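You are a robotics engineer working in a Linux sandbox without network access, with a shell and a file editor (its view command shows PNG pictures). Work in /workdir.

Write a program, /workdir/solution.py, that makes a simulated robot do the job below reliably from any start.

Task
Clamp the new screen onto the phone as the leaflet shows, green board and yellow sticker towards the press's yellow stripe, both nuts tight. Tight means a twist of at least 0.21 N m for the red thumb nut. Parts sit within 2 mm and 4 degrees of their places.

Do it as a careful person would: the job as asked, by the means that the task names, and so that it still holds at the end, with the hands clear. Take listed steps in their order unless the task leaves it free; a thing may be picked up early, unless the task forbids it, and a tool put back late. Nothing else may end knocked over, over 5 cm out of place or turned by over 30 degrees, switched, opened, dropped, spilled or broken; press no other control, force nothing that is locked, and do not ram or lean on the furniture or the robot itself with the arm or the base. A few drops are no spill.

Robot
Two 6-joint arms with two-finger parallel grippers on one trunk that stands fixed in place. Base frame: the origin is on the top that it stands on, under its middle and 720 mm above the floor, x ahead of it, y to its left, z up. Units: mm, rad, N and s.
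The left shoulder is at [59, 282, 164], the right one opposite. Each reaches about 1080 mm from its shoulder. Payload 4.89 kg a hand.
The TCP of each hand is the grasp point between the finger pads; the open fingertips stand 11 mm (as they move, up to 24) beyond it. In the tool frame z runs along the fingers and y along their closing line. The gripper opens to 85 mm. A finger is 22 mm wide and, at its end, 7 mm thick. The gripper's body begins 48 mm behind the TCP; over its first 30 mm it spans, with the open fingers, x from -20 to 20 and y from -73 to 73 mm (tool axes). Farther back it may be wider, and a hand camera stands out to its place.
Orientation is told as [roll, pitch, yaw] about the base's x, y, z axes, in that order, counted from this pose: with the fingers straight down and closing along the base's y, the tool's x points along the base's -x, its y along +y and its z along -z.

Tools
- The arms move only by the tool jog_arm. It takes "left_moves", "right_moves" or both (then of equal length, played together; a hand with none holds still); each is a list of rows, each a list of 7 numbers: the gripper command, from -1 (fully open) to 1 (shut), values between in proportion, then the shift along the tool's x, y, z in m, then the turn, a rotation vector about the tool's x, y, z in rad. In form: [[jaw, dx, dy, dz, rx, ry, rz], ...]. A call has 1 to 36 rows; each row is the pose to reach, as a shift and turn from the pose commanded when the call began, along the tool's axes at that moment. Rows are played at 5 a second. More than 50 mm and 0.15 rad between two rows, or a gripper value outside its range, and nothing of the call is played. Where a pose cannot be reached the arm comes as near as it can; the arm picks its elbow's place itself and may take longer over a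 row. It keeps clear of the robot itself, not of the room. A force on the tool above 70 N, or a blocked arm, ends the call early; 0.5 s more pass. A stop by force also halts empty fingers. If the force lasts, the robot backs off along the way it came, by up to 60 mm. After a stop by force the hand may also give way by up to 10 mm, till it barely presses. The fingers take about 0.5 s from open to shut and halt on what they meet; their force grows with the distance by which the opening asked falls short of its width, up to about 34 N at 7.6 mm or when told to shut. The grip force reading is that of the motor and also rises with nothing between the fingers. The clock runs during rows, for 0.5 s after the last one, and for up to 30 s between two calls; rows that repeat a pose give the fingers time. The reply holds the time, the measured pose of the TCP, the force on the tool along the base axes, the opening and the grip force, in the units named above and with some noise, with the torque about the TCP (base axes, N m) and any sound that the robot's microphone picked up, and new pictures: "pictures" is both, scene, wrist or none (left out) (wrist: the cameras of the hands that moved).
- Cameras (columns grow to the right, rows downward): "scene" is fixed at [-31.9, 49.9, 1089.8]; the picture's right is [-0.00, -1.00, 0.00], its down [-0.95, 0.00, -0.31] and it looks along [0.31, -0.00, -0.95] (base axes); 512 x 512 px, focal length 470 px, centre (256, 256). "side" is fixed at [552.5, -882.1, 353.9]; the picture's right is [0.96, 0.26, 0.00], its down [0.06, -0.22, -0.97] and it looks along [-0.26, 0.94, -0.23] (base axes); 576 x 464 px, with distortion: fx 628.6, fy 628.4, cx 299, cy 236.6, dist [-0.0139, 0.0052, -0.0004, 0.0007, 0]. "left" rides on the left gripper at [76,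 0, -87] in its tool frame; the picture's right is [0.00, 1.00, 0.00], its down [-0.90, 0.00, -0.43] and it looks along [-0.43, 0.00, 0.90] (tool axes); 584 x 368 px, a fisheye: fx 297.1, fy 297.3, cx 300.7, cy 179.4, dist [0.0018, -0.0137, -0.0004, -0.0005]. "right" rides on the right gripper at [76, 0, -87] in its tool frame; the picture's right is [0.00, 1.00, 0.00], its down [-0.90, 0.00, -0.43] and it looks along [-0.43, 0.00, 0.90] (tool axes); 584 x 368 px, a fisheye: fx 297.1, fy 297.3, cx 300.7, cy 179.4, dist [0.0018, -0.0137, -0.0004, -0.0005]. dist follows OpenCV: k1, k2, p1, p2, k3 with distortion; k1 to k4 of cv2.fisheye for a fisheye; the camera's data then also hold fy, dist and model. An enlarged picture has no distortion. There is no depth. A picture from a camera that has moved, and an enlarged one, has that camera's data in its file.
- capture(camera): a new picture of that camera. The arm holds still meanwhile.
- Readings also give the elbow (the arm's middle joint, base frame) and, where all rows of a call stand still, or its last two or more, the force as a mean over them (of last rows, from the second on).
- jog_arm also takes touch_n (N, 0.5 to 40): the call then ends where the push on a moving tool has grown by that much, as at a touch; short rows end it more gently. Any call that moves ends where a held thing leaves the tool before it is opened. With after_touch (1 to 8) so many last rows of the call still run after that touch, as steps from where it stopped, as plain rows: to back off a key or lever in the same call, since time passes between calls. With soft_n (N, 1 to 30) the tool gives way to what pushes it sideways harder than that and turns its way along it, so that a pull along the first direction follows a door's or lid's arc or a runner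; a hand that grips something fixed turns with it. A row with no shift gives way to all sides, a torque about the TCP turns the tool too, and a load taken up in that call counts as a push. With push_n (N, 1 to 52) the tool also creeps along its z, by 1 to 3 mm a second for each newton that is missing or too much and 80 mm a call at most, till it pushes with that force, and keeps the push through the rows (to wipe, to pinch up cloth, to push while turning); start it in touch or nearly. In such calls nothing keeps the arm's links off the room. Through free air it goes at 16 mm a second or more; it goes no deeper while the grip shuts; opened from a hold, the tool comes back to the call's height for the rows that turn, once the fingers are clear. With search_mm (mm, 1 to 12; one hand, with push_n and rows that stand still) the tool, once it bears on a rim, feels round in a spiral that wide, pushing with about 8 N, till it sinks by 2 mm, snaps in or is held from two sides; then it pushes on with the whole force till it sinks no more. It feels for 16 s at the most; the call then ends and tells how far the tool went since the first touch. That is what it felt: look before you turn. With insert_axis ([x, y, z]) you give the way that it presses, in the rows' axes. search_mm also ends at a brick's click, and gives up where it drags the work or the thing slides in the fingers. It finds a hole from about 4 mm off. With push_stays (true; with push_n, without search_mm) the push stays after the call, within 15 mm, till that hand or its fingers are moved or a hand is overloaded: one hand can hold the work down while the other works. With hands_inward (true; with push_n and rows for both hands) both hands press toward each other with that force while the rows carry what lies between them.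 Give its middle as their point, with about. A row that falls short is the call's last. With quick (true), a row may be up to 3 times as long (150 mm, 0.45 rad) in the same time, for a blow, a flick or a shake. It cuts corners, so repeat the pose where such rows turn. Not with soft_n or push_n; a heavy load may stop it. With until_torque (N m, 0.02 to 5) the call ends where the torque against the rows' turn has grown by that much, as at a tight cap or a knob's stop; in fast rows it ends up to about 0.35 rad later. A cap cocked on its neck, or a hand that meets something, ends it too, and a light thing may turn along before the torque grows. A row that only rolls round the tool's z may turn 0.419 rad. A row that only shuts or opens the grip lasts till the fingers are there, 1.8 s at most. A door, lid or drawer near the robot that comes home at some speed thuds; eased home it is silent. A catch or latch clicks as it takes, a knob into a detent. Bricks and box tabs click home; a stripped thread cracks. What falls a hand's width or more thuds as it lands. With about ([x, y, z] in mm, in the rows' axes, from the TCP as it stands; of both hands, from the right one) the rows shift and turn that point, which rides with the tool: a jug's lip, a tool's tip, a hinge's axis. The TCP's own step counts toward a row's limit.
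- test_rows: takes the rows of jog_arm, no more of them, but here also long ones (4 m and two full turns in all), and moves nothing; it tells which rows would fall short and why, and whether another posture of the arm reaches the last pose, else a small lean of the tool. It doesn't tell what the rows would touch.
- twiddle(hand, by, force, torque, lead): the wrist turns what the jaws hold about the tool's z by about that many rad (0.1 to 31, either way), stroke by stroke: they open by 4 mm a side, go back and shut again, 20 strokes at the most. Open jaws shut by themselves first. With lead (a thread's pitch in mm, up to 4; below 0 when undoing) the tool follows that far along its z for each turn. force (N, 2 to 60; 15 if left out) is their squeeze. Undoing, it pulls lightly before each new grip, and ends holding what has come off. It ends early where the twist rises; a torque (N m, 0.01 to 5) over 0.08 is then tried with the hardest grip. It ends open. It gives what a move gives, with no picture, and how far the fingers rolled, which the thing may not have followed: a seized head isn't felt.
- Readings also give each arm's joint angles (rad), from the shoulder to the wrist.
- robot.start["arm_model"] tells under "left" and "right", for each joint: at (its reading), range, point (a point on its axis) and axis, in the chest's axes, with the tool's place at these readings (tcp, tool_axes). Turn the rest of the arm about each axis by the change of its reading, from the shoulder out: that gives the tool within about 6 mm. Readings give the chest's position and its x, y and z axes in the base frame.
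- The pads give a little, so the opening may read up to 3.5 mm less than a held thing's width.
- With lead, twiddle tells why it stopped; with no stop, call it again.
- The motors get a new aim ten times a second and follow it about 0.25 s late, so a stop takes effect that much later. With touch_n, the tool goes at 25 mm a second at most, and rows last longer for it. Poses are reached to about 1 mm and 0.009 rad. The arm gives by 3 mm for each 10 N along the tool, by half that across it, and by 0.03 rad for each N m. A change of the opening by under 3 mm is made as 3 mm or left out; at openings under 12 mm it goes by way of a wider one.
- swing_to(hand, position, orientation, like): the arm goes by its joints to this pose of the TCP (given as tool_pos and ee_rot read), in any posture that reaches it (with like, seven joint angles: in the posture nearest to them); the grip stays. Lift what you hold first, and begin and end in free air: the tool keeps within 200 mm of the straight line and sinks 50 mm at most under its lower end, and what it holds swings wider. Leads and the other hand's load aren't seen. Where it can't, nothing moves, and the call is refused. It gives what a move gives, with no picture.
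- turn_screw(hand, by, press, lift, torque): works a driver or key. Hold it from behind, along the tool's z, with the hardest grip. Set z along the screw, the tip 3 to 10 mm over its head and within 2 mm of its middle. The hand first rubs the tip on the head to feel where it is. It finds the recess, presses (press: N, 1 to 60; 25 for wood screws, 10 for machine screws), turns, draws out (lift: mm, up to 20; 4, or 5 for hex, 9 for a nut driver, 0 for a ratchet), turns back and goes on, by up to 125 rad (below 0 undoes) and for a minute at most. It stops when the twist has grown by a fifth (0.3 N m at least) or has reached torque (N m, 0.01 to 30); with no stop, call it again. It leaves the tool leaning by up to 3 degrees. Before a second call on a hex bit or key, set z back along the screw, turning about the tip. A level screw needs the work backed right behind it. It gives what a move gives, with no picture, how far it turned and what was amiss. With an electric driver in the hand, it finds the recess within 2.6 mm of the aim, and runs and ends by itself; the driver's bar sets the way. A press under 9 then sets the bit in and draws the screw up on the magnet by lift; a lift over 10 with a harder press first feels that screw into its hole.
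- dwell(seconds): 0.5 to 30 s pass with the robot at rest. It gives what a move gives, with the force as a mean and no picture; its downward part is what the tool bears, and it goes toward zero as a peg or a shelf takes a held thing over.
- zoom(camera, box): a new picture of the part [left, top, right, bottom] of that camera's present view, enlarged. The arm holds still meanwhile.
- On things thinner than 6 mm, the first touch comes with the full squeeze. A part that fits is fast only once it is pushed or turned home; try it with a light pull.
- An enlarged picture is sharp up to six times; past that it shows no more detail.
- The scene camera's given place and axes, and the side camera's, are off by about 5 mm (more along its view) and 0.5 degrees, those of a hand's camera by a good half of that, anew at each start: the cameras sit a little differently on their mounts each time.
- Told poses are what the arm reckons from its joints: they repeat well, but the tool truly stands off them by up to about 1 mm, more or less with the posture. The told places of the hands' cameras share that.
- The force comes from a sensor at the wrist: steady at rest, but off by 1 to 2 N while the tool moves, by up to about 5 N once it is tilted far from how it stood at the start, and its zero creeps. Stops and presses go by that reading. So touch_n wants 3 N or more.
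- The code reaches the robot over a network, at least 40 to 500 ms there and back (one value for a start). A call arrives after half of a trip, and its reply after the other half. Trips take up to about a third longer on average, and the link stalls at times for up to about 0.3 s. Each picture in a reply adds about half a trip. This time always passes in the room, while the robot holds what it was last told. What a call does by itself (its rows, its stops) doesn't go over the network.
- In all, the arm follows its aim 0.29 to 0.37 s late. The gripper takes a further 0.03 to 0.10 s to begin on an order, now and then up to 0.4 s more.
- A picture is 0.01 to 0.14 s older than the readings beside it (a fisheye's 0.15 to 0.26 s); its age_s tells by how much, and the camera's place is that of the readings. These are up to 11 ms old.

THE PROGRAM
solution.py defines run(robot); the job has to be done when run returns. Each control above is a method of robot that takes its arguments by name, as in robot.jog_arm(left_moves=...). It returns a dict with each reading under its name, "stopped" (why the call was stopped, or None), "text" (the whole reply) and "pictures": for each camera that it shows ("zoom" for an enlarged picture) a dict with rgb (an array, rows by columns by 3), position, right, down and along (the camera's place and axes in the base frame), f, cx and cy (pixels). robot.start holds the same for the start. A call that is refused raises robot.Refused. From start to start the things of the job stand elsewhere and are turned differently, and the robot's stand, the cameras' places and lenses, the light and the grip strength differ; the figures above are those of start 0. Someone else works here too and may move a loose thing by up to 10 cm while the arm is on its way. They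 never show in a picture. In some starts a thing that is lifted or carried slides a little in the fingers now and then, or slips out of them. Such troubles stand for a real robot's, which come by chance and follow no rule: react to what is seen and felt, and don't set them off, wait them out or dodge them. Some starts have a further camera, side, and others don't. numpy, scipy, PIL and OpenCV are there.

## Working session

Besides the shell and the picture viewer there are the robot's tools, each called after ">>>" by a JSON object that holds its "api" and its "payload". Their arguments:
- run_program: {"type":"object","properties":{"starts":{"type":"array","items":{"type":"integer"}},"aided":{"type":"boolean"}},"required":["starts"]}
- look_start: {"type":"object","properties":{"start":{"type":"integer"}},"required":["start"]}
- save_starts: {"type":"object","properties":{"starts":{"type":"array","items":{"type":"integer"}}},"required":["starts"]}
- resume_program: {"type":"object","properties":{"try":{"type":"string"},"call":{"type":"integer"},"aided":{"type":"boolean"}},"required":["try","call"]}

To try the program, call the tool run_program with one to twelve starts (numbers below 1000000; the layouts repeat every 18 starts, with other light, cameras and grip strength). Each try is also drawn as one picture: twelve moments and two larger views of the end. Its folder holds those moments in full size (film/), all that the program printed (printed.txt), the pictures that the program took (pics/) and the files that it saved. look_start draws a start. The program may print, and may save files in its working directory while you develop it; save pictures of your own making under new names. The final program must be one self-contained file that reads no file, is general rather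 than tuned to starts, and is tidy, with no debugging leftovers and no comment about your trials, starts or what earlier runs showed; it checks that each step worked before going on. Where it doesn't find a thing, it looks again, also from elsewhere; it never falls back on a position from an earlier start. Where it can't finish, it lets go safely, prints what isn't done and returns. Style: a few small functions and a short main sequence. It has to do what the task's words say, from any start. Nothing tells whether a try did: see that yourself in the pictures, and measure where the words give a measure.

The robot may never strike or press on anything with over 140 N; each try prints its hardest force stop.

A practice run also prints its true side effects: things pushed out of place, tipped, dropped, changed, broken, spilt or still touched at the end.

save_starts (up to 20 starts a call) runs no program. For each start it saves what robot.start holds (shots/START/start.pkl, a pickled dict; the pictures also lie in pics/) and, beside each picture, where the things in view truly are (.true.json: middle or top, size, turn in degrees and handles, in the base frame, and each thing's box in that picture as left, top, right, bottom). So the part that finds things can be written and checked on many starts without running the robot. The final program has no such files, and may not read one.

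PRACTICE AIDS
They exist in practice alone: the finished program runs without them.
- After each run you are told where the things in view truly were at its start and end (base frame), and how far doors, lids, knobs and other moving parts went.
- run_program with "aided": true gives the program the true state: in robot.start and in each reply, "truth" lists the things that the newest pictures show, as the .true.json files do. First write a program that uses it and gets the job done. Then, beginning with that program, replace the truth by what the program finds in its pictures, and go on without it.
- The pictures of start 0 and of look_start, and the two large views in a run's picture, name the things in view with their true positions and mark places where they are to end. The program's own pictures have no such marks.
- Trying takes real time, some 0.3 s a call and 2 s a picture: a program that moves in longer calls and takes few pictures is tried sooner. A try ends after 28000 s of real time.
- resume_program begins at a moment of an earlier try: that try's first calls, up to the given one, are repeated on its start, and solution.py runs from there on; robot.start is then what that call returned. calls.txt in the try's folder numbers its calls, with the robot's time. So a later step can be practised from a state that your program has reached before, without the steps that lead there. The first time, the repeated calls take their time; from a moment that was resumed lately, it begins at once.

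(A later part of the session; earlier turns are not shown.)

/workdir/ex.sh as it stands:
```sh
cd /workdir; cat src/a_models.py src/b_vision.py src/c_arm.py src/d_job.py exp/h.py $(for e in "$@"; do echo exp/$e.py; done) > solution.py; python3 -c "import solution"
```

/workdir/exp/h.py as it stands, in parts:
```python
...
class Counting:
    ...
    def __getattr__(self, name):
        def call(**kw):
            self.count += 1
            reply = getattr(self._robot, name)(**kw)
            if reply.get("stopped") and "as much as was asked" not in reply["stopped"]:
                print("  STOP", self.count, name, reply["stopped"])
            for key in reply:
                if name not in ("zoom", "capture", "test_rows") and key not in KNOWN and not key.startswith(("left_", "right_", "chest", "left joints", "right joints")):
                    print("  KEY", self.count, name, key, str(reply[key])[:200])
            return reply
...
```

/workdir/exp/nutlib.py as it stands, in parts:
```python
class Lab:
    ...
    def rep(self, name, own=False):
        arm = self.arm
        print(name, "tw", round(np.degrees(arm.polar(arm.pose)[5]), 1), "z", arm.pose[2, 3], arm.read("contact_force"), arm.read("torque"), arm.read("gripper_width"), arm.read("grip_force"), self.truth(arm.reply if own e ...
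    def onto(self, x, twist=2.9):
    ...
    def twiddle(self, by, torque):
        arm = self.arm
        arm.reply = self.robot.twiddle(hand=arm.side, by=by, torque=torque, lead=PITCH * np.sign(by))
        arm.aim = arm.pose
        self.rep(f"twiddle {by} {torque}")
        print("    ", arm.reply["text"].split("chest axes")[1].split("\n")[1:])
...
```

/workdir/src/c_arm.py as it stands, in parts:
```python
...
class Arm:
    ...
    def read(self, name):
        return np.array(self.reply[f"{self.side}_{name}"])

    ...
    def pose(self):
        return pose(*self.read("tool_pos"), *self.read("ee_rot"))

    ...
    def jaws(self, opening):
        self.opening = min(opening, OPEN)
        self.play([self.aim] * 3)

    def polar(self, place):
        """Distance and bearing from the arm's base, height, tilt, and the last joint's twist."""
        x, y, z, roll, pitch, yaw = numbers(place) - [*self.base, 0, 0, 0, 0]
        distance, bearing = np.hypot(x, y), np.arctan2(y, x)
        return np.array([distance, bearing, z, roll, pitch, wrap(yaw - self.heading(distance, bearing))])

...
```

```bash
cd /workdir && cat >> exp/nutlib.py <<'EOF'
    def turn(self, by, step, torque, name="turn"):
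        arm = self.arm
        t0 = arm.polar(arm.pose)[5]
        n = min(int(abs(by) / step) + 1, 36)
        arm.reply = self.robot.jog_arm(**{arm.side + "_moves": [[1, 0, 0, 0, 0, 0, by * k / n] for k in range(1, n + 1)]}, until_torque=torque)
        arm.aim = arm.pose
        self.rep(f"{name} {by} {torque} rolled {np.degrees(t0 - arm.polar(arm.pose)[5]):.1f} {'STOP' if arm.reply['stopped'] else ''}")
        return bool(arm.reply["stopped"])
    def hold_test(self, x, torques=(0.12, 0.2, 0.3)):
        self.onto(x, 0); self.arm.jaws(0); self.rep("gripped")
        for t in torques:
            if not self.turn(-0.9, 0.025, t, "back"): break
        self.arm.jaws(42); self.rep("open")
EOF
python3 - <<'EOF'
p='/workdir/exp/h.py'; s=open(p).read()
s=s.replace('''"as much as was asked" not in reply["stopped"]''','''"asked" not in reply["stopped"]''')
open(p,'w').write(s)
EOF
cat > exp/e9.py <<'EOF'

def run(robot):
    lab = Lab(robot, "/workdir/runs/020_start0/state_even.pkl")
    arm, job = lab.arm, lab.job
    lab.places = {86: job.press @ pose(86, 0, 58.3), -86: job.press @ pose(-86, 0, 58.1)}
    for x in (86, -86, 86, -86):
        lab.onto(x, 0)
        lab.twiddle(9, 0.35)
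    lab.hold_test(-86)
    lab.hold_test(86)
EOF
bash ex.sh nutlib e9
```

```text
(no output)
```

>>> {"api": "resume_program", "payload": {"try": "020_start0", "call": 354, "aided": true}}

```text
start 0: the program ran to its end; ended at 943 s after 61 calls; force stops 0; side effects: none; picture: runs/022_start0/film.png
truly, at the start (base frame, mm): red press pad middle [136.0, 119.0, 3.0], turned 15.0 degrees; white phone body middle [415.0, 293.0, 4.0], turned -160.0 degrees; new phone screen middle [474.0, 66.0, 10.0], turned -89.0 degrees; blue press pad middle [303.0, -157.0, 3.0], turned -74.0 degrees; gold pressure bar middle [382.0, 63.0, 5.0], turned -84.0 degrees; white collar middle [388.0, -180.0, 5.0], turned 31.0 degrees; white collar middle [173.0, -42.0, 5.0], turned 117.0 degrees; red thumb nut middle [521.0, -155.0, 8.0], turned 83.0 degrees; red thumb nut middle [386.0, -127.0, 8.0], turned -69.0 degrees; small white monitor middle [505.0, -385.0, 43.0], turned -90.0 degrees; screen press leaflet middle [627.0, 135.0, 133.0], turned -91.0 degrees; monitor rest middle [505.0, -385.0, 9.0], turned -90.0 degrees; short orange spacer middle [430.0, -357.0, 10.0], turned -90.0 degrees; black thumb nut middle [423.0, -280.0, 8.0], turned -90.0 degrees; long black spacer middle [430.0, -425.0, 28.0], turned -90.0 degrees; black thumb nut middle [365.0, -280.0, 8.0], turned -90.0 degrees
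truly, at the end (base frame, mm): red press pad middle [265.0, 63.0, 19.0], turned 89.0 degrees; white phone body middle [266.0, 62.0, 26.0], turned -91.0 degrees; new phone screen middle [265.0, 63.0, 30.0], turned -91.0 degrees; blue press pad middle [265.0, 62.0, 35.0], turned -90.0 degrees; gold pressure bar middle [267.0, 63.0, 43.0], turned -91.0 degrees; white collar middle [262.0, -23.0, 53.0], turned -146.0 degrees; white collar middle [268.0, 149.0, 52.0], turned 116.0 degrees; red thumb nut middle [267.0, 148.0, 64.0], turned -32.0 degrees; red thumb nut middle [264.0, -24.0, 65.0], turned 24.0 degrees; screen press middle [266.0, 62.0, 37.0], turned -91.0 degrees; screen rest middle [474.0, 66.0, 4.0], turned -89.0 degrees; screen press leaflet middle [627.0, 135.0, 133.0], turned -91.0 degrees; gold board clamp middle [250.0, -280.0, 4.0], turned -90.0 degrees; gold board clamp middle [305.0, -280.0, 4.0], turned -90.0 degrees; black thumb nut middle [365.0, -280.0, 8.0], turned -90.0 degrees
at the wrist rose to the torque asked for']
nut [87.70 4.14 57.77 | 0.00 0.00 -89.49] 0.63
twiddle 9 0.35 tw -21.6 z 85.4 [ 0.5  0.3 -0.1] [-0.06  0.07 -0.04] 44.8 0.0 [25.0, -91.0, -32.0] 899.3
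     ['fingers rolled: 0.244', 'strokes: 2', 'stopped: the twist at the wrist rose to the torque asked for']
nut [-83.64 5.43 57.72 | 0.00 0.00 -89.49] 0.72
twiddle 9 0.35 tw 0.3 z 85.1 [0.2 0.5 0. ] [-0.09  0.03 -0.04] 42.1 0.1 [24.0, -91.0, -32.0] 919.2
     ['fingers rolled: 0.0', 'strokes: 2', 'stopped: the twist at the wrist rose to the torque asked for']
nut [-83.66 5.90 57.62 | 0.00 0.00 -89.49] 0.71
gripped tw -0.0 z 85.2 [-2.9 -1.   2.3] [-0.14  0.03 -0.05] 28.1 34.0 [24.0, -91.0, -32.0] 923.3
  KEY 392 jog_arm stopped in row 3 (right hand) the torque grew by the amount asked; the commanded pose is now the measured one
back -0.9 0.12 rolled -0.8 STOP tw 0.8 z 85.2 [ 1.  -0.4  0.2] [0.34 0.28 0.14] 28.1 33.8 [24.0, -91.0, -32.0] 924.4
  KEY 394 jog_arm stopped in row 3 (right hand) the torque grew by the amount asked; the commanded pose is now the measured one
back -0.9 0.2 rolled -1.1 STOP tw 1.8 z 85.2 [ 0.4 -0.3  1.5] [-0.14 -0.03  0.46] 27.5 33.9 [24.0, -91.0, -32.0] 925.6
  KEY 396 jog_arm stopped in row 3 (right hand) the torque grew by the amount asked; the commanded pose is now the measured one
back -0.9 0.3 rolled -0.5 STOP tw 2.4 z 85.1 [ 1.4  1.  -0.1] [-0.21  0.06  0.3 ] 27.5 33.8 [24.0, -91.0, -32.0] 926.9
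open tw 1.8 z 85.1 [ 0.5  0.4 -0.3] [-0.08  0.08 -0.04] 42.1 0.1 [24.0, -91.0, -32.0] 928.5
nut [87.82 4.77 57.22 | 0.00 0.00 -89.49] 0.69
gripped tw -0.3 z 84.8 [-2.7  4.1  1.1] [-0.23 -0.2   0.03] 30.0 33.5 [24.0, -91.0, -32.0] 938.1
  KEY 408 jog_arm stopped in row 2 (right hand) the torque grew by the amount asked; the commanded pose is now the measured one
back -0.9 0.12 rolled -0.6 STOP tw 0.3 z 84.8 [-0.2 -0.5  2.1] [0.   0.31 0.14] 30.0 33.0 [24.0, -91.0, -32.0] 939.1
  KEY 410 jog_arm stopped in row 3 (right hand) the torque grew by the amount asked; the commanded pose is now the measured one
back -0.9 0.2 rolled -0.9 STOP tw 1.2 z 84.7 [1.2 0.7 0.1] [-0.09  0.24  0.21] 30.0 33.5 [24.0, -91.0, -33.0] 940.3
  KEY 412 jog_arm stopped in row 3 (right hand) the torque grew by the amount asked; the commanded pose is now the measured one
back -0.9 0.3 rolled -0.6 STOP tw 1.8 z 84.7 [1.1 1.  0. ] [-0.15 -0.02  0.34] 30.0 33.6 [24.0, -91.0, -32.0] 941.6
open tw 1.0 z 84.6 [0.7 0.3 0.1] [-0.06  0.1  -0.03] 42.1 0.1 [24.0, -91.0, -32.0] 943.2
```

```bash
cd /workdir && cut -c1-170 runs/022_start0/printed.txt | head -40
```

```text
nut [85.37 0.12 58.29 | 0.00 0.00 -89.49] 0.78
twiddle 9 0.35 tw 23.4 z 86.2 [ 0.7  0.3 -0.2] [-0.06  0.1  -0.04] 42.4 0.1 [30.0, -91.0, -31.0] 854.4
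     ['fingers rolled: 8.988', 'strokes: 5']
nut [-84.37 0.96 57.80 | 0.00 0.00 -89.49] 0.11
twiddle 9 0.35 tw 2.4 z 85.4 [ 0.6  0.2 -0.2] [-0.04  0.09 -0.04] 42.9 0.1 [24.0, -91.0, -32.0] 877.4
     ['fingers rolled: 0.873', 'strokes: 2', 'stopped: the twist at the wrist rose to the torque asked for']
nut [87.70 4.14 57.77 | 0.00 0.00 -89.49] 0.63
twiddle 9 0.35 tw -21.6 z 85.4 [ 0.5  0.3 -0.1] [-0.06  0.07 -0.04] 44.8 0.0 [25.0, -91.0, -32.0] 899.3
     ['fingers rolled: 0.244', 'strokes: 2', 'stopped: the twist at the wrist rose to the torque asked for']
nut [-83.64 5.43 57.72 | 0.00 0.00 -89.49] 0.72
twiddle 9 0.35 tw 0.3 z 85.1 [0.2 0.5 0. ] [-0.09  0.03 -0.04] 42.1 0.1 [24.0, -91.0, -32.0] 919.2
     ['fingers rolled: 0.0', 'strokes: 2', 'stopped: the twist at the wrist rose to the torque asked for']
nut [-83.66 5.90 57.62 | 0.00 0.00 -89.49] 0.71
gripped tw -0.0 z 85.2 [-2.9 -1.   2.3] [-0.14  0.03 -0.05] 28.1 34.0 [24.0, -91.0, -32.0] 923.3
  KEY 392 jog_arm stopped in row 3 (right hand) the torque grew by the amount asked; the commanded pose is now the measured one
back -0.9 0.12 rolled -0.8 STOP tw 0.8 z 85.2 [ 1.  -0.4  0.2] [0.34 0.28 0.14] 28.1 33.8 [24.0, -91.0, -32.0] 924.4
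  KEY 394 jog_arm stopped in row 3 (right hand) the torque grew by the amount asked; the commanded pose is now the measured one
back -0.9 0.2 rolled -1.1 STOP tw 1.8 z 85.2 [ 0.4 -0.3  1.5] [-0.14 -0.03  0.46] 27.5 33.9 [24.0, -91.0, -32.0] 925.6
  KEY 396 jog_arm stopped in row 3 (right hand) the torque grew by the amount asked; the commanded pose is now the measured one
back -0.9 0.3 rolled -0.5 STOP tw 2.4 z 85.1 [ 1.4  1.  -0.1] [-0.21  0.06  0.3 ] 27.5 33.8 [24.0, -91.0, -32.0] 926.9
open tw 1.8 z 85.1 [ 0.5  0.4 -0.3] [-0.08  0.08 -0.04] 42.1 0.1 [24.0, -91.0, -32.0] 928.5
nut [87.82 4.77 57.22 | 0.00 0.00 -89.49] 0.69
gripped tw -0.3 z 84.8 [-2.7  4.1  1.1] [-0.23 -0.2   0.03] 30.0 33.5 [24.0, -91.0, -32.0] 938.1
  KEY 408 jog_arm stopped in row 2 (right hand) the torque grew by the amount asked; the commanded pose is now the measured one
back -0.9 0.12 rolled -0.6 STOP tw 0.3 z 84.8 [-0.2 -0.5  2.1] [0.   0.31 0.14] 30.0 33.0 [24.0, -91.0, -32.0] 939.1
  KEY 410 jog_arm stopped in row 3 (right hand) the torque grew by the amount asked; the commanded pose is now the measured one
back -0.9 0.2 rolled -0.9 STOP tw 1.2 z 84.7 [1.2 0.7 0.1] [-0.09  0.24  0.21] 30.0 33.5 [24.0, -91.0, -33.0] 940.3
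  KEY 412 jog_arm stopped in row 3 (right hand) the torque grew by the amount asked; the commanded pose is now the measured one
back -0.9 0.3 rolled -0.6 STOP tw 1.8 z 84.7 [1.1 1.  0. ] [-0.15 -0.02  0.34] 30.0 33.6 [24.0, -91.0, -32.0] 941.6
open tw 1.0 z 84.6 [0.7 0.3 0.1] [-0.06  0.1  -0.03] 42.1 0.1 [24.0, -91.0, -32.0] 943.2
```

```bash
cd /workdir && ls && cat build.sh ex.sh && wc -l src/*.py exp/*.py && cat src/a_models.py
```

```text
build.sh
col.py
ex.sh
exp
geo.py
lib0.py
lib1.py
m1.pkl
m1.py
m2.py
mont.py
pics
runs
sh2.py
sh3.py
sh4.py
sh5.py
sh6.py
sh7.py
sh8.py
shape.py
shots
solution.py
src
src_old13
start0
t_col.py
t_ph.py
t_spot.py
tab.py
v
cd /workdir; cat src/a_models.py src/b_vision.py src/c_arm.py src/d_job.py > solution.py; python3 -c "import solution"
cd /workdir; cat src/a_models.py src/b_vision.py src/c_arm.py src/d_job.py exp/h.py $(for e in "$@"; do echo exp/$e.py; done) > solution.py; python3 -c "import solution"
  106 src/a_models.py
  188 src/b_vision.py
  129 src/c_arm.py
  440 src/d_job.py
   32 exp/e1.py
   27 exp/e2.py
   29 exp/e3.py
   47 exp/e4.py
   45 exp/e5.py
   10 exp/e6.py
   20 exp/e7.py
   13 exp/e8.py
   10 exp/e9.py
   72 exp/h.py
   54 exp/nutlib.py
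 1222 total
"""Clamp a new screen onto a phone in the screen press, in the leaflet's order.

Poses are 4x4 matrices in mm. A hand's frame sits at its TCP, with z up, y along the
closing line and x pointing away from its camera. A thing's frame sits in the middle of
its underside, with x toward the end that belongs at the press's yellow stripe.
"""
from collections import namedtuple
from copy import copy

import cv2
import numpy as np
from numpy.linalg import inv, norm
from scipy.ndimage import gaussian_filter, map_coordinates
from scipy.optimize import least_squares
from scipy.spatial.transform import Rotation


class Trouble(Exception):
    """A step cannot be finished."""


# ---------------------------------------------------------------- poses

def pose(x=0.0, y=0.0, z=0.0, roll=0.0, pitch=0.0, yaw=0.0):
    matrix = np.eye(4)
    matrix[:3, :3] = Rotation.from_euler("xyz", [roll, pitch, yaw]).as_matrix()
    matrix[:3, 3] = x, y, z
    return matrix


def numbers(matrix):
    """The arguments of pose() that give this matrix."""
    return np.r_[matrix[:3, 3], Rotation.from_matrix(matrix[:3, :3]).as_euler("xyz")]


def moved(matrix, points):
    return points @ matrix[:3, :3].T + matrix[:3, 3]


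def raised(matrix, by):
    return pose(z=by) @ matrix


def tilt(matrix):
    return np.arccos(min(matrix[2, 2], 1.0))


def wrap(angle):
    return (angle + np.pi) % (2 * np.pi) - np.pi


# ---------------------------------------------------------------- the things of the job

Face = namedtuple("Face", "points colour sign", defaults=[1])  # convex; sign -1 is a hole
Thing = namedtuple("Thing", "name length width height ways faces")  # ways 0 is round


def slab(length, width, radius, levels, x=0.0, y=0.0):
    """Corner points of a rounded rectangle, or a disc, at each of the given heights."""
    angles = (np.arange(32) + 0.5) * np.pi / 16
    rim = np.c_[np.cos(angles), np.sin(angles)]
    rim = np.unique(radius * rim + np.sign(rim) * (np.array([length, width]) / 2 - radius), axis=0)
    return np.array([[x + u, y + v, z] for z in levels for u, v in rim])


def disc(diameter, levels, x=0.0):
    return slab(diameter, diameter, diameter / 2, levels, x)


def brackets():
    """The eight chamfered walls that hold the stack at its corners."""
    end = np.r_[slab(4, 21, 0, [16, 34.4], 66.6, 23.1), slab(2.4, 21, 0, [36], 67.4, 23.1)]
    side = np.r_[slab(21, 4, 0, [16, 34.4], 58.1, 31.6), slab(21, 2.4, 0, [36], 58.1, 32.4)]
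    return [Face(wall * [u, v, 1], "dark") for wall in (end, side) for u in (1, -1) for v in (1, -1)]


STUDS = (86.0, -86.0)
STUD_TOP = 75.0
THREAD = 7.5  # how far above its seat a nut meets the thread
PITCH = 1.25
BRACKET_TOP = 36.0
PLATE = Thing("press", 214, 92, 16, 1, [
    Face(slab(213.2, 91.2, 5, [15.7]), "pale"),
    Face(slab(11.8, 79.8, 0, [16], 99.1), "yellow")])
EMPTY_PRESS = PLATE._replace(faces=PLATE.faces + brackets())
RED_PAD = Thing("red pad", 128, 58, 6, 2, [Face(slab(128, 58, 6, [0.5, 5.7]), "red")])
BLUE_PAD = Thing("blue pad", 128, 58, 6, 2, [Face(slab(128, 58, 6, [0.5, 5.7]), "blue")])
PHONE = Thing("phone body", 128, 58, 8, 1, [
    Face(slab(128, 58, 6, [7.9]), "pale"),
    Face(slab(66, 46, 2, [6.1], -8), "dark"),
    Face(slab(30, 50, 2, [6.1], 45), "green"),
    Face(slab(12, 8, 0, [6.1], -51), "orange")])
SCREEN = Thing("screen", 128, 58, 4, 1, [
    Face(slab(127.9, 57.9, 6, [3.8]), "dark"),
    Face(slab(14.2, 30.2, 2, [4], 54.1), "yellow")])
BAR = Thing("pressure bar", 202, 50, 10, 2, [Face(slab(202, 50, 0, [9.8]), "yellow")] + [
    Face(disc(9.6, [9.8], x), "yellow", -1) for x in STUDS])
COLLAR = Thing("collar", 22, 22, 9, 0, [
    Face(disc(22.1, [0.5, 8.5]), "white"), Face(disc(9, [8.5]), "white", -1)])
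NUT = Thing("thumb nut", 30, 30, 15, 0, [
    Face(disc(30.2, [5.6, 14.5]), "red"), Face(disc(8.7, [14.6]), "red", -1)])

# The leaflet's steps: each part, and its seat along the press and above the bench.
STEPS = [(RED_PAD, 0, 16), (PHONE, 0, 22), (SCREEN, 0, 28), (BLUE_PAD, 0, 32), (BAR, 0, 38),
         *[(COLLAR, x, 48) for x in STUDS], *[(NUT, x, 57) for x in STUDS]]
```

```bash
cd /workdir && cat src/b_vision.py
```

```text
# ---------------------------------------------------------------- seeing

CELL = 2.0
BENCH = np.stack(np.meshgrid(np.arange(-140, 700, CELL), np.arange(-480, 560, CELL), indexing="ij"), -1)
CONTRAST = {"red": (1, -1, 0), "blue": (-1, 0, 1), "green": (-1, 1, 0), "yellow": (1, 0, -1), "orange": (1, 0, -1),
            "dark": (-0.33, -0.33, -0.33), "pale": (0.4, 0, 0.6)}


def camera_pose(picture):
    axes = np.array([picture["right"], picture["down"], picture["along"]]).T
    matrix = pose(*picture["position"])
    matrix[:3, :3] = Rotation.from_matrix(axes).as_matrix()
    return matrix


class View:
    """A picture and the pose of its camera."""

    def __init__(self, picture, camera=None):
        self.data = picture
        self.camera = camera_pose(picture) if camera is None else camera
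        self.rgb = gaussian_filter(picture["rgb"].astype(np.float32), (0.8, 0.8, 0))
        self.hidden = np.zeros(self.rgb.shape[:2], np.uint8)

    def behind(self, solids):
        """The same view, with whatever lies behind these convex solids left out."""
        view = copy(self)
        view.hidden = self.hidden.copy()
        for points in solids:
            hull = cv2.convexHull(self.project(points).clip(-9999, 9999).astype(np.int32))
            cv2.fillConvexPoly(view.hidden, hull, 1)
            cv2.polylines(view.hidden, [hull], True, 1, int(self.data["f"] / 100) + 2)
        return view

    def project(self, points, change=np.eye(4)):
        """Pixels of points in the base frame."""
        local = moved(inv(self.camera @ change), points)
        across, depth = norm(local[..., :2], axis=-1) + 1e-9, local[..., 2]
        if self.data.get("model") == "fisheye":
            angle = np.arctan2(across, depth)
            radius = angle * np.polyval([*self.data["dist"][::-1], 1], angle ** 2)
        else:
            radius = across / np.maximum(depth, 1e-3)
        centre = [self.data["cx"] - 0.5, self.data["cy"] - 0.5]
        return local[..., :2] * (self.data["f"] * radius / across)[..., None] + centre

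    def colours(self, z):
        """Masks over BENCH of the colours seen on the level z, judged against the mat's."""
        pixels = self.project(np.dstack([BENCH, np.full(BENCH.shape[:2], z)])).astype(np.float32)
        rgb = cv2.remap(self.rgb, pixels, None, cv2.INTER_LINEAR) + 4
        seen = rgb.max(2) > 5
        logs = np.log(rgb / mat_colour(rgb[seen]))
        red, blue, light = logs[..., 0] - logs[..., 1], logs[..., 2] - logs[..., 1], logs.mean(2)
        mat = (abs(red) < 0.085) & (abs(blue) < 0.13) & (light > -1.3)
        grey = ~mat & (red > -0.05) & (red < 0.5) & (blue > -0.2)
        masks = {"mat": mat, "red": (red > 0.6) & (blue > -0.45), "blue": (red < -0.2) & (blue > 0.3),
                 "green": (red < -0.11) & (blue < 0), "yellow": (red > 0.15) & (blue < -0.4),
                 "dark": grey & (light < -0.4), "pale": grey & (light > -0.5), "white": grey & (light > 0.1)}
        return {name: (mask & seen).astype(np.float32) for name, mask in masks.items()}


def mat_colour(samples):
    """The commonest greenish colour among the samples."""
    hues = np.log(samples[:, [0, 2]] / samples[:, [1]])
    counts, reds, blues = np.histogram2d(*hues.T, bins=(35, 50), range=((-0.8, -0.1), (-0.6, 0.4)))
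    red, blue = np.unravel_index(gaussian_filter(counts, 1).argmax(), counts.shape)
    distance = norm(hues - [reds[red] + 0.01, blues[blue] + 0.01], axis=1)
    return np.median(samples[distance < distance.min() + 0.08], 0)


def at(field, points):
    """Values of a field over BENCH at these points."""
    cells = (np.atleast_2d(points)[:, :2] - BENCH[0, 0]) / CELL
    return map_coordinates(field, cells.T, order=1, mode="nearest")


def paint(image, points, value, origin=BENCH[0, 0]):
    """Fill the outline of points, as seen from above."""
    cells = np.round((points[:, :2] - origin) / CELL * 16).astype(np.int32)
    cv2.fillConvexPoly(image, cv2.convexHull(cells[:, ::-1].copy()), value, shift=4)


def distance_to(mask):
    return CELL * cv2.distanceTransform((mask == 0).astype(np.uint8), cv2.DIST_L2, 5)


def spot(view, thing, z=0.0):
    """Where the thing's pattern of colours shows, lying at height z: (score, pose), best first."""
    masks = view.colours(z + thing.height)
    fields = [0.5 + 0.5 * masks["mat"] - masks[thing.faces[0].colour]]
    fields += [masks.get(face.colour) if face.sign > 0 else None for face in thing.faces]
    half = int((np.hypot(thing.length, thing.width) / 2 + 12) / CELL)
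    origin = np.full(2, -half * CELL)
    best, best_yaw = np.zeros((2, *BENCH.shape[:2]))
    for yaw in np.arange(0, 2 * np.pi / thing.ways, np.pi / 36) if thing.ways else [0]:
        labels = np.full((2 * half + 1,) * 2, -1, np.int32)
        for margin, label in ((18, 0), (6, -1)):
            ring = slab(thing.length + margin, thing.width + margin, 14, [0])
            paint(labels, moved(pose(yaw=yaw), ring), label, origin)
        for label, face in enumerate(thing.faces, 1):
            paint(labels, moved(pose(yaw=yaw), face.points), label, origin)
        score = np.ones(BENCH.shape[:2])
        for label, field in enumerate(fields):
            if field is not None:
                region = (labels == label).astype(np.float32)
                score *= cv2.filter2D(field, -1, region / region.sum()).clip(0)
        best_yaw[score > best] = yaw
        best = np.maximum(best, score)
    found = []
    while best.max() > 0.2 and len(found) < 4:
        cell = np.unravel_index(best.argmax(), best.shape)
        found.append((best[cell], pose(*BENCH[cell], z, yaw=best_yaw[cell])))
        best[norm(BENCH - BENCH[cell], axis=2) < 0.7 * thing.length] = 0
    return found


def edges(view, face, place, reach, change):
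    """Find a face's outline within reach (mm) of where it should show.

    Returns, for each point of the outline that lies in the picture: the point on the thing,
    the pixel found, the outline's normal in mm per pixel, and whether the edge is clear.
    """
    corners = view.project(moved(place, face.points), change).astype(np.float32)
    hull = cv2.convexHull(corners, returnPoints=False)[:, 0]
    points, normals = [], []
    for i, j in zip(hull, np.roll(hull, -1)):
        count = int(norm(face.points[j] - face.points[i]) / 1.5) + 1
        points += list(np.linspace(face.points[i], face.points[j], 2 * count + 1)[1::2])
        normals += [(corners[j] - corners[i])[::-1] * [1, -1]] * count
    points, normals = np.array(points), np.array(normals) / (norm(normals, axis=1)[:, None] + 1e-9)
    pixels = view.project(moved(place, points), change)
    scale = view.data["f"] / norm(moved(place, points.mean(0)) - view.camera[:3, 3])
    steps = np.arange(-int(reach * scale) - 3, int(reach * scale) + 4)
    rays = pixels[:, None] + normals[:, None] * steps[:, None]
    profile = cv2.remap(view.rgb, rays.astype(np.float32), None, cv2.INTER_LINEAR, borderMode=cv2.BORDER_REPLICATE)
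    if face.colour in CONTRAST:
        slope = (profile[:, :-2] - profile[:, 2:]) @ CONTRAST[face.colour] * face.sign
    else:  # white may show lighter or darker than its ground
        ratio = np.log((profile[:, :-2] + 20) / (profile[:, 2:] + 20))
        slope = 250 * norm(ratio - 0.6 * ratio.mean(2, keepdims=True), axis=2)
    peak = (slope * (1 - 0.5 * (steps[1:-1] / steps[-1]) ** 2))[:, 1:-1].argmax(1) + 1
    before, top, after = (slope[np.arange(len(peak)), peak + k] for k in (-1, 0, 1))
    offset = steps[1:-1][peak] + (0.5 * (before - after) / np.minimum(before - 2 * top + after, -1e-3)).clip(-1, 1)
    clear = (top > max(5, 0.25 * np.percentile(top, 80))) & (peak > 1) & (peak < slope.shape[1] - 2)
    inside = ((pixels > 2) & (pixels < np.array(view.hidden.shape[::-1]) - 3)).all(1)
    inside &= map_coordinates(view.hidden, pixels.T[::-1], order=0) == 0
    return [a[inside] for a in (points, pixels + normals * offset[:, None], normals / scale, clear)]


def fit(views, thing, guess, spread, reach, squeeze=1e-6, camera_spread=()):
    """Fit the thing's outlines to the pictures, from a guess that is good to about spread.

    Returns its pose, the share of its outlines that the pictures bear out, and the change of
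    the camera's mount, which is fitted too if camera_spread is given.
    """
    spread = np.r_[spread, squeeze, camera_spread]
    state = np.zeros(len(spread))

    def unpack(values):
        return guess @ pose(*values[:6]) @ np.diag([1, 1 + values[6], 1, 1]), pose(*values[7:])

    def misses(values):
        place, change = unpack(values)
        return np.concatenate([((view.project(moved(place, points), change) - pixels) * normals).sum(1)
                               for view, (points, pixels, normals, _) in zip(views, found)])

    for span in np.geomspace(reach, 0.8, 5):
        place, change = unpack(state)
        found = [[np.concatenate(column) for column in
                  zip(*[edges(view, face, place, span, change) for face in thing.faces])] for view in views]
        clear = np.concatenate([columns[3] for columns in found])
        if clear.sum() < 12:
            return guess, 0.0, np.eye(4)
        weight = np.sqrt(clear.sum() / len(views) / 8) * 0.15

        def residuals(values):
            return np.r_[soften(misses(values)[clear], span / 4), weight * soften(values / spread, 2.0)]

        state = least_squares(residuals, state, x_scale=spread, max_nfev=12).x
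    support = np.mean(clear & (abs(misses(state)) < 0.5))
    return guess @ pose(*state[:6]), support, pose(*state[7:])


def soften(errors, scale):
    """Errors as least squares should see them, so that those far beyond scale count little."""
    return np.sign(errors) * scale * np.sqrt(np.log1p((errors / scale) ** 2))
```

```bash
cd /workdir && cat src/c_arm.py
```

```text
# ---------------------------------------------------------------- moving

TOOL_AXES = np.array([-1.0, 1.0, -1.0])  # the tool's axes, as signs of the hand frame's
WRIST_OFFSET = 138.0  # how far the TCP lies beside the plane that an arm swings in
JOINT_STEPS = np.array([0.5, 0.5, 0.5, 0.002, 0.002, 0.005])  # the miss that the motors' steps explain
OPEN = 85.0


def fingertips(opening):
    """How far the fingertips stand beyond the TCP."""
    return np.interp(opening, [22, 30, 44, 58, 72, 85], [24.5, 24.1, 22.2, 19.8, 16.0, 11.2])


def line(start, goal, step=40.0):
    """Poses along a straight line, one for each row."""
    shift = goal[:3, 3] - start[:3, 3]
    turn = Rotation.from_matrix(start[:3, :3].T @ goal[:3, :3]).as_rotvec()
    poses = []
    for part in np.linspace(0, 1, int(max(norm(shift) / step, norm(turn) / 0.12)) + 2)[1:]:
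        poses.append(pose(*start[:3, 3] + part * shift))
        poses[-1][:3, :3] = start[:3, :3] @ Rotation.from_rotvec(part * turn).as_matrix()
    return poses


class Arm:
    """One arm, with its gripper and hand camera."""

    def __init__(self, robot, side):
        self.robot, self.side, self.reply = robot, side, robot.start
        self.outward = 1 if side == "left" else -1
        self.base = np.array(robot.start["arm_model"][side]["point"][0][:2])
        self.lens = robot.start["pictures"][side]
        self.mount = inv(self.pose) @ camera_pose(self.lens)
        self.aim, self.opening = self.pose, OPEN

    def read(self, name):
        return np.array(self.reply[f"{self.side}_{name}"])

    @property
    def pose(self):
        return pose(*self.read("tool_pos"), *self.read("ee_rot"))

    def rows(self, poses):
        rows, last = [], np.zeros(3)
        for target in poses:
            step = inv(self.aim) @ target
            turn = Rotation.from_matrix(step[:3, :3]).as_rotvec()
            last = min(turn, turn * (1 - 2 * np.pi / (norm(turn) + 1e-9)), key=lambda t: norm(t - last))
            rows.append(np.r_[1 - 2 * self.opening / OPEN, step[:3, 3] * TOOL_AXES / 1000, last * TOOL_AXES].tolist())
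        return {f"{self.side}_moves": rows}

    def reaches(self, poses):
        some = poses[::-(len(poses) // 30 + 1)][::-1]
        return "every row is in reach" in self.robot.test_rows(**self.rows(some))["text"]

    def play(self, poses, **options):
        """Run through the poses. False if the arm was stopped or fell short."""
        for first in range(0, len(poses), 24):
            chunk = poses[first:first + 24]
            self.reply = self.robot.jog_arm(**self.rows(chunk), **options)
            miss = numbers(inv(chunk[-1]) @ self.pose)
            if self.reply["stopped"] or norm(miss[:3]) > 4 or norm(miss[3:]) > 0.04:
                self.aim = self.pose
                return False
            # Rows count from the commanded pose, which is not told: it is reckoned from the misses.
            self.aim = chunk[-1] @ pose(*miss - 0.75 * miss.clip(-JOINT_STEPS, JOINT_STEPS))
        return True

    def move(self, goal, step=40.0, **options):
        return self.play(line(self.aim, goal, step) + [goal], **options)

    def roll(self, to, step=0.4, **options):
        """Roll the hand about its own axis until the last joint has this twist."""
        by = to - self.polar(self.aim)[5]
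        turns = np.linspace(0, by, int(abs(by) / step) + 2)[1:]
        return self.play([self.aim @ pose(yaw=turn) for turn in [*turns, by]], **options)

    def jaws(self, opening):
        self.opening = min(opening, OPEN)
        self.play([self.aim] * 3)

    def polar(self, place):
        """Distance and bearing from the arm's base, height, tilt, and the last joint's twist."""
        x, y, z, roll, pitch, yaw = numbers(place) - [*self.base, 0, 0, 0, 0]
        distance, bearing = np.hypot(x, y), np.arctan2(y, x)
        return np.array([distance, bearing, z, roll, pitch, wrap(yaw - self.heading(distance, bearing))])

    def heading(self, distance, bearing):
        return bearing + self.outward * np.arcsin(min(WRIST_OFFSET / distance, 1))

    def from_polar(self, distance, bearing, z, roll=0.0, pitch=0.0, twist=0.0):
        x, y = self.base + distance * np.array([np.cos(bearing), np.sin(bearing)])
        return pose(x, y, z, roll, pitch, twist + self.heading(distance, bearing))

    def route(self, goal, hub):
        """Poses that lead up, round the arm's base and down. Wide turns are made over the hub."""
        start, end, middle = self.polar(self.aim), self.polar(goal), self.polar(hub)
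        stops = [start, start.copy(), end.copy(), end]
        if abs(end[5] - start[5]) > 0.6:
            stops[2:2] = [np.r_[middle[:5], start[5]], np.r_[middle[:5], end[5]]]
        for stop in stops[1:-1]:
            stop[2] = max(start[2], end[2])
        poses = []
        for a, b in zip(stops, stops[1:]):
            span = abs(b - a)
            length = norm([span[0], span[1] * max(a[0], b[0]), span[2]])
            count = int(max(length / 32, (span[3:].sum() + 1.5 * span[1] + span[0] / 400) / 0.13) + 0.98)
            poses += [self.from_polar(*a + (b - a) * k / count) for k in range(1, count + 1)]
            poses += poses[-1:] * (count > 0)
        return poses + [goal]

    def look(self, points=None):
        """A picture from the hand camera, enlarged on these points if any are given."""
        camera = self.pose @ self.mount
        if points is None:
            return View(self.robot.capture(camera=self.side)["pictures"][self.side], camera)
        pixels = View(self.lens, camera).project(points)
        size = np.array(self.lens["rgb"].shape[1::-1])
        low, high = (pixels.min(0) - 18).clip(0, size - 60), (pixels.max(0) + 18).clip(60, size)
        box = [int(edge) for edge in (*low, *high)]
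        return View(self.robot.zoom(camera=self.side, box=box)["pictures"]["zoom"], camera)

    def fingers(self):
        """The two fingers as convex solids in the base frame."""
        gap = self.read("gripper_width") / 2
        return [moved(self.pose, np.r_[slab(22, 7, 0, [2 - fingertips(2 * gap)], 0, side * (gap + 3.5)),
                                       slab(26, 14, 0, [-4], 0, side * (gap + 7)),
                                       slab(36, 50, 0, [25, 45], 0, side * (gap + 20))]) for side in (1, -1)]
```

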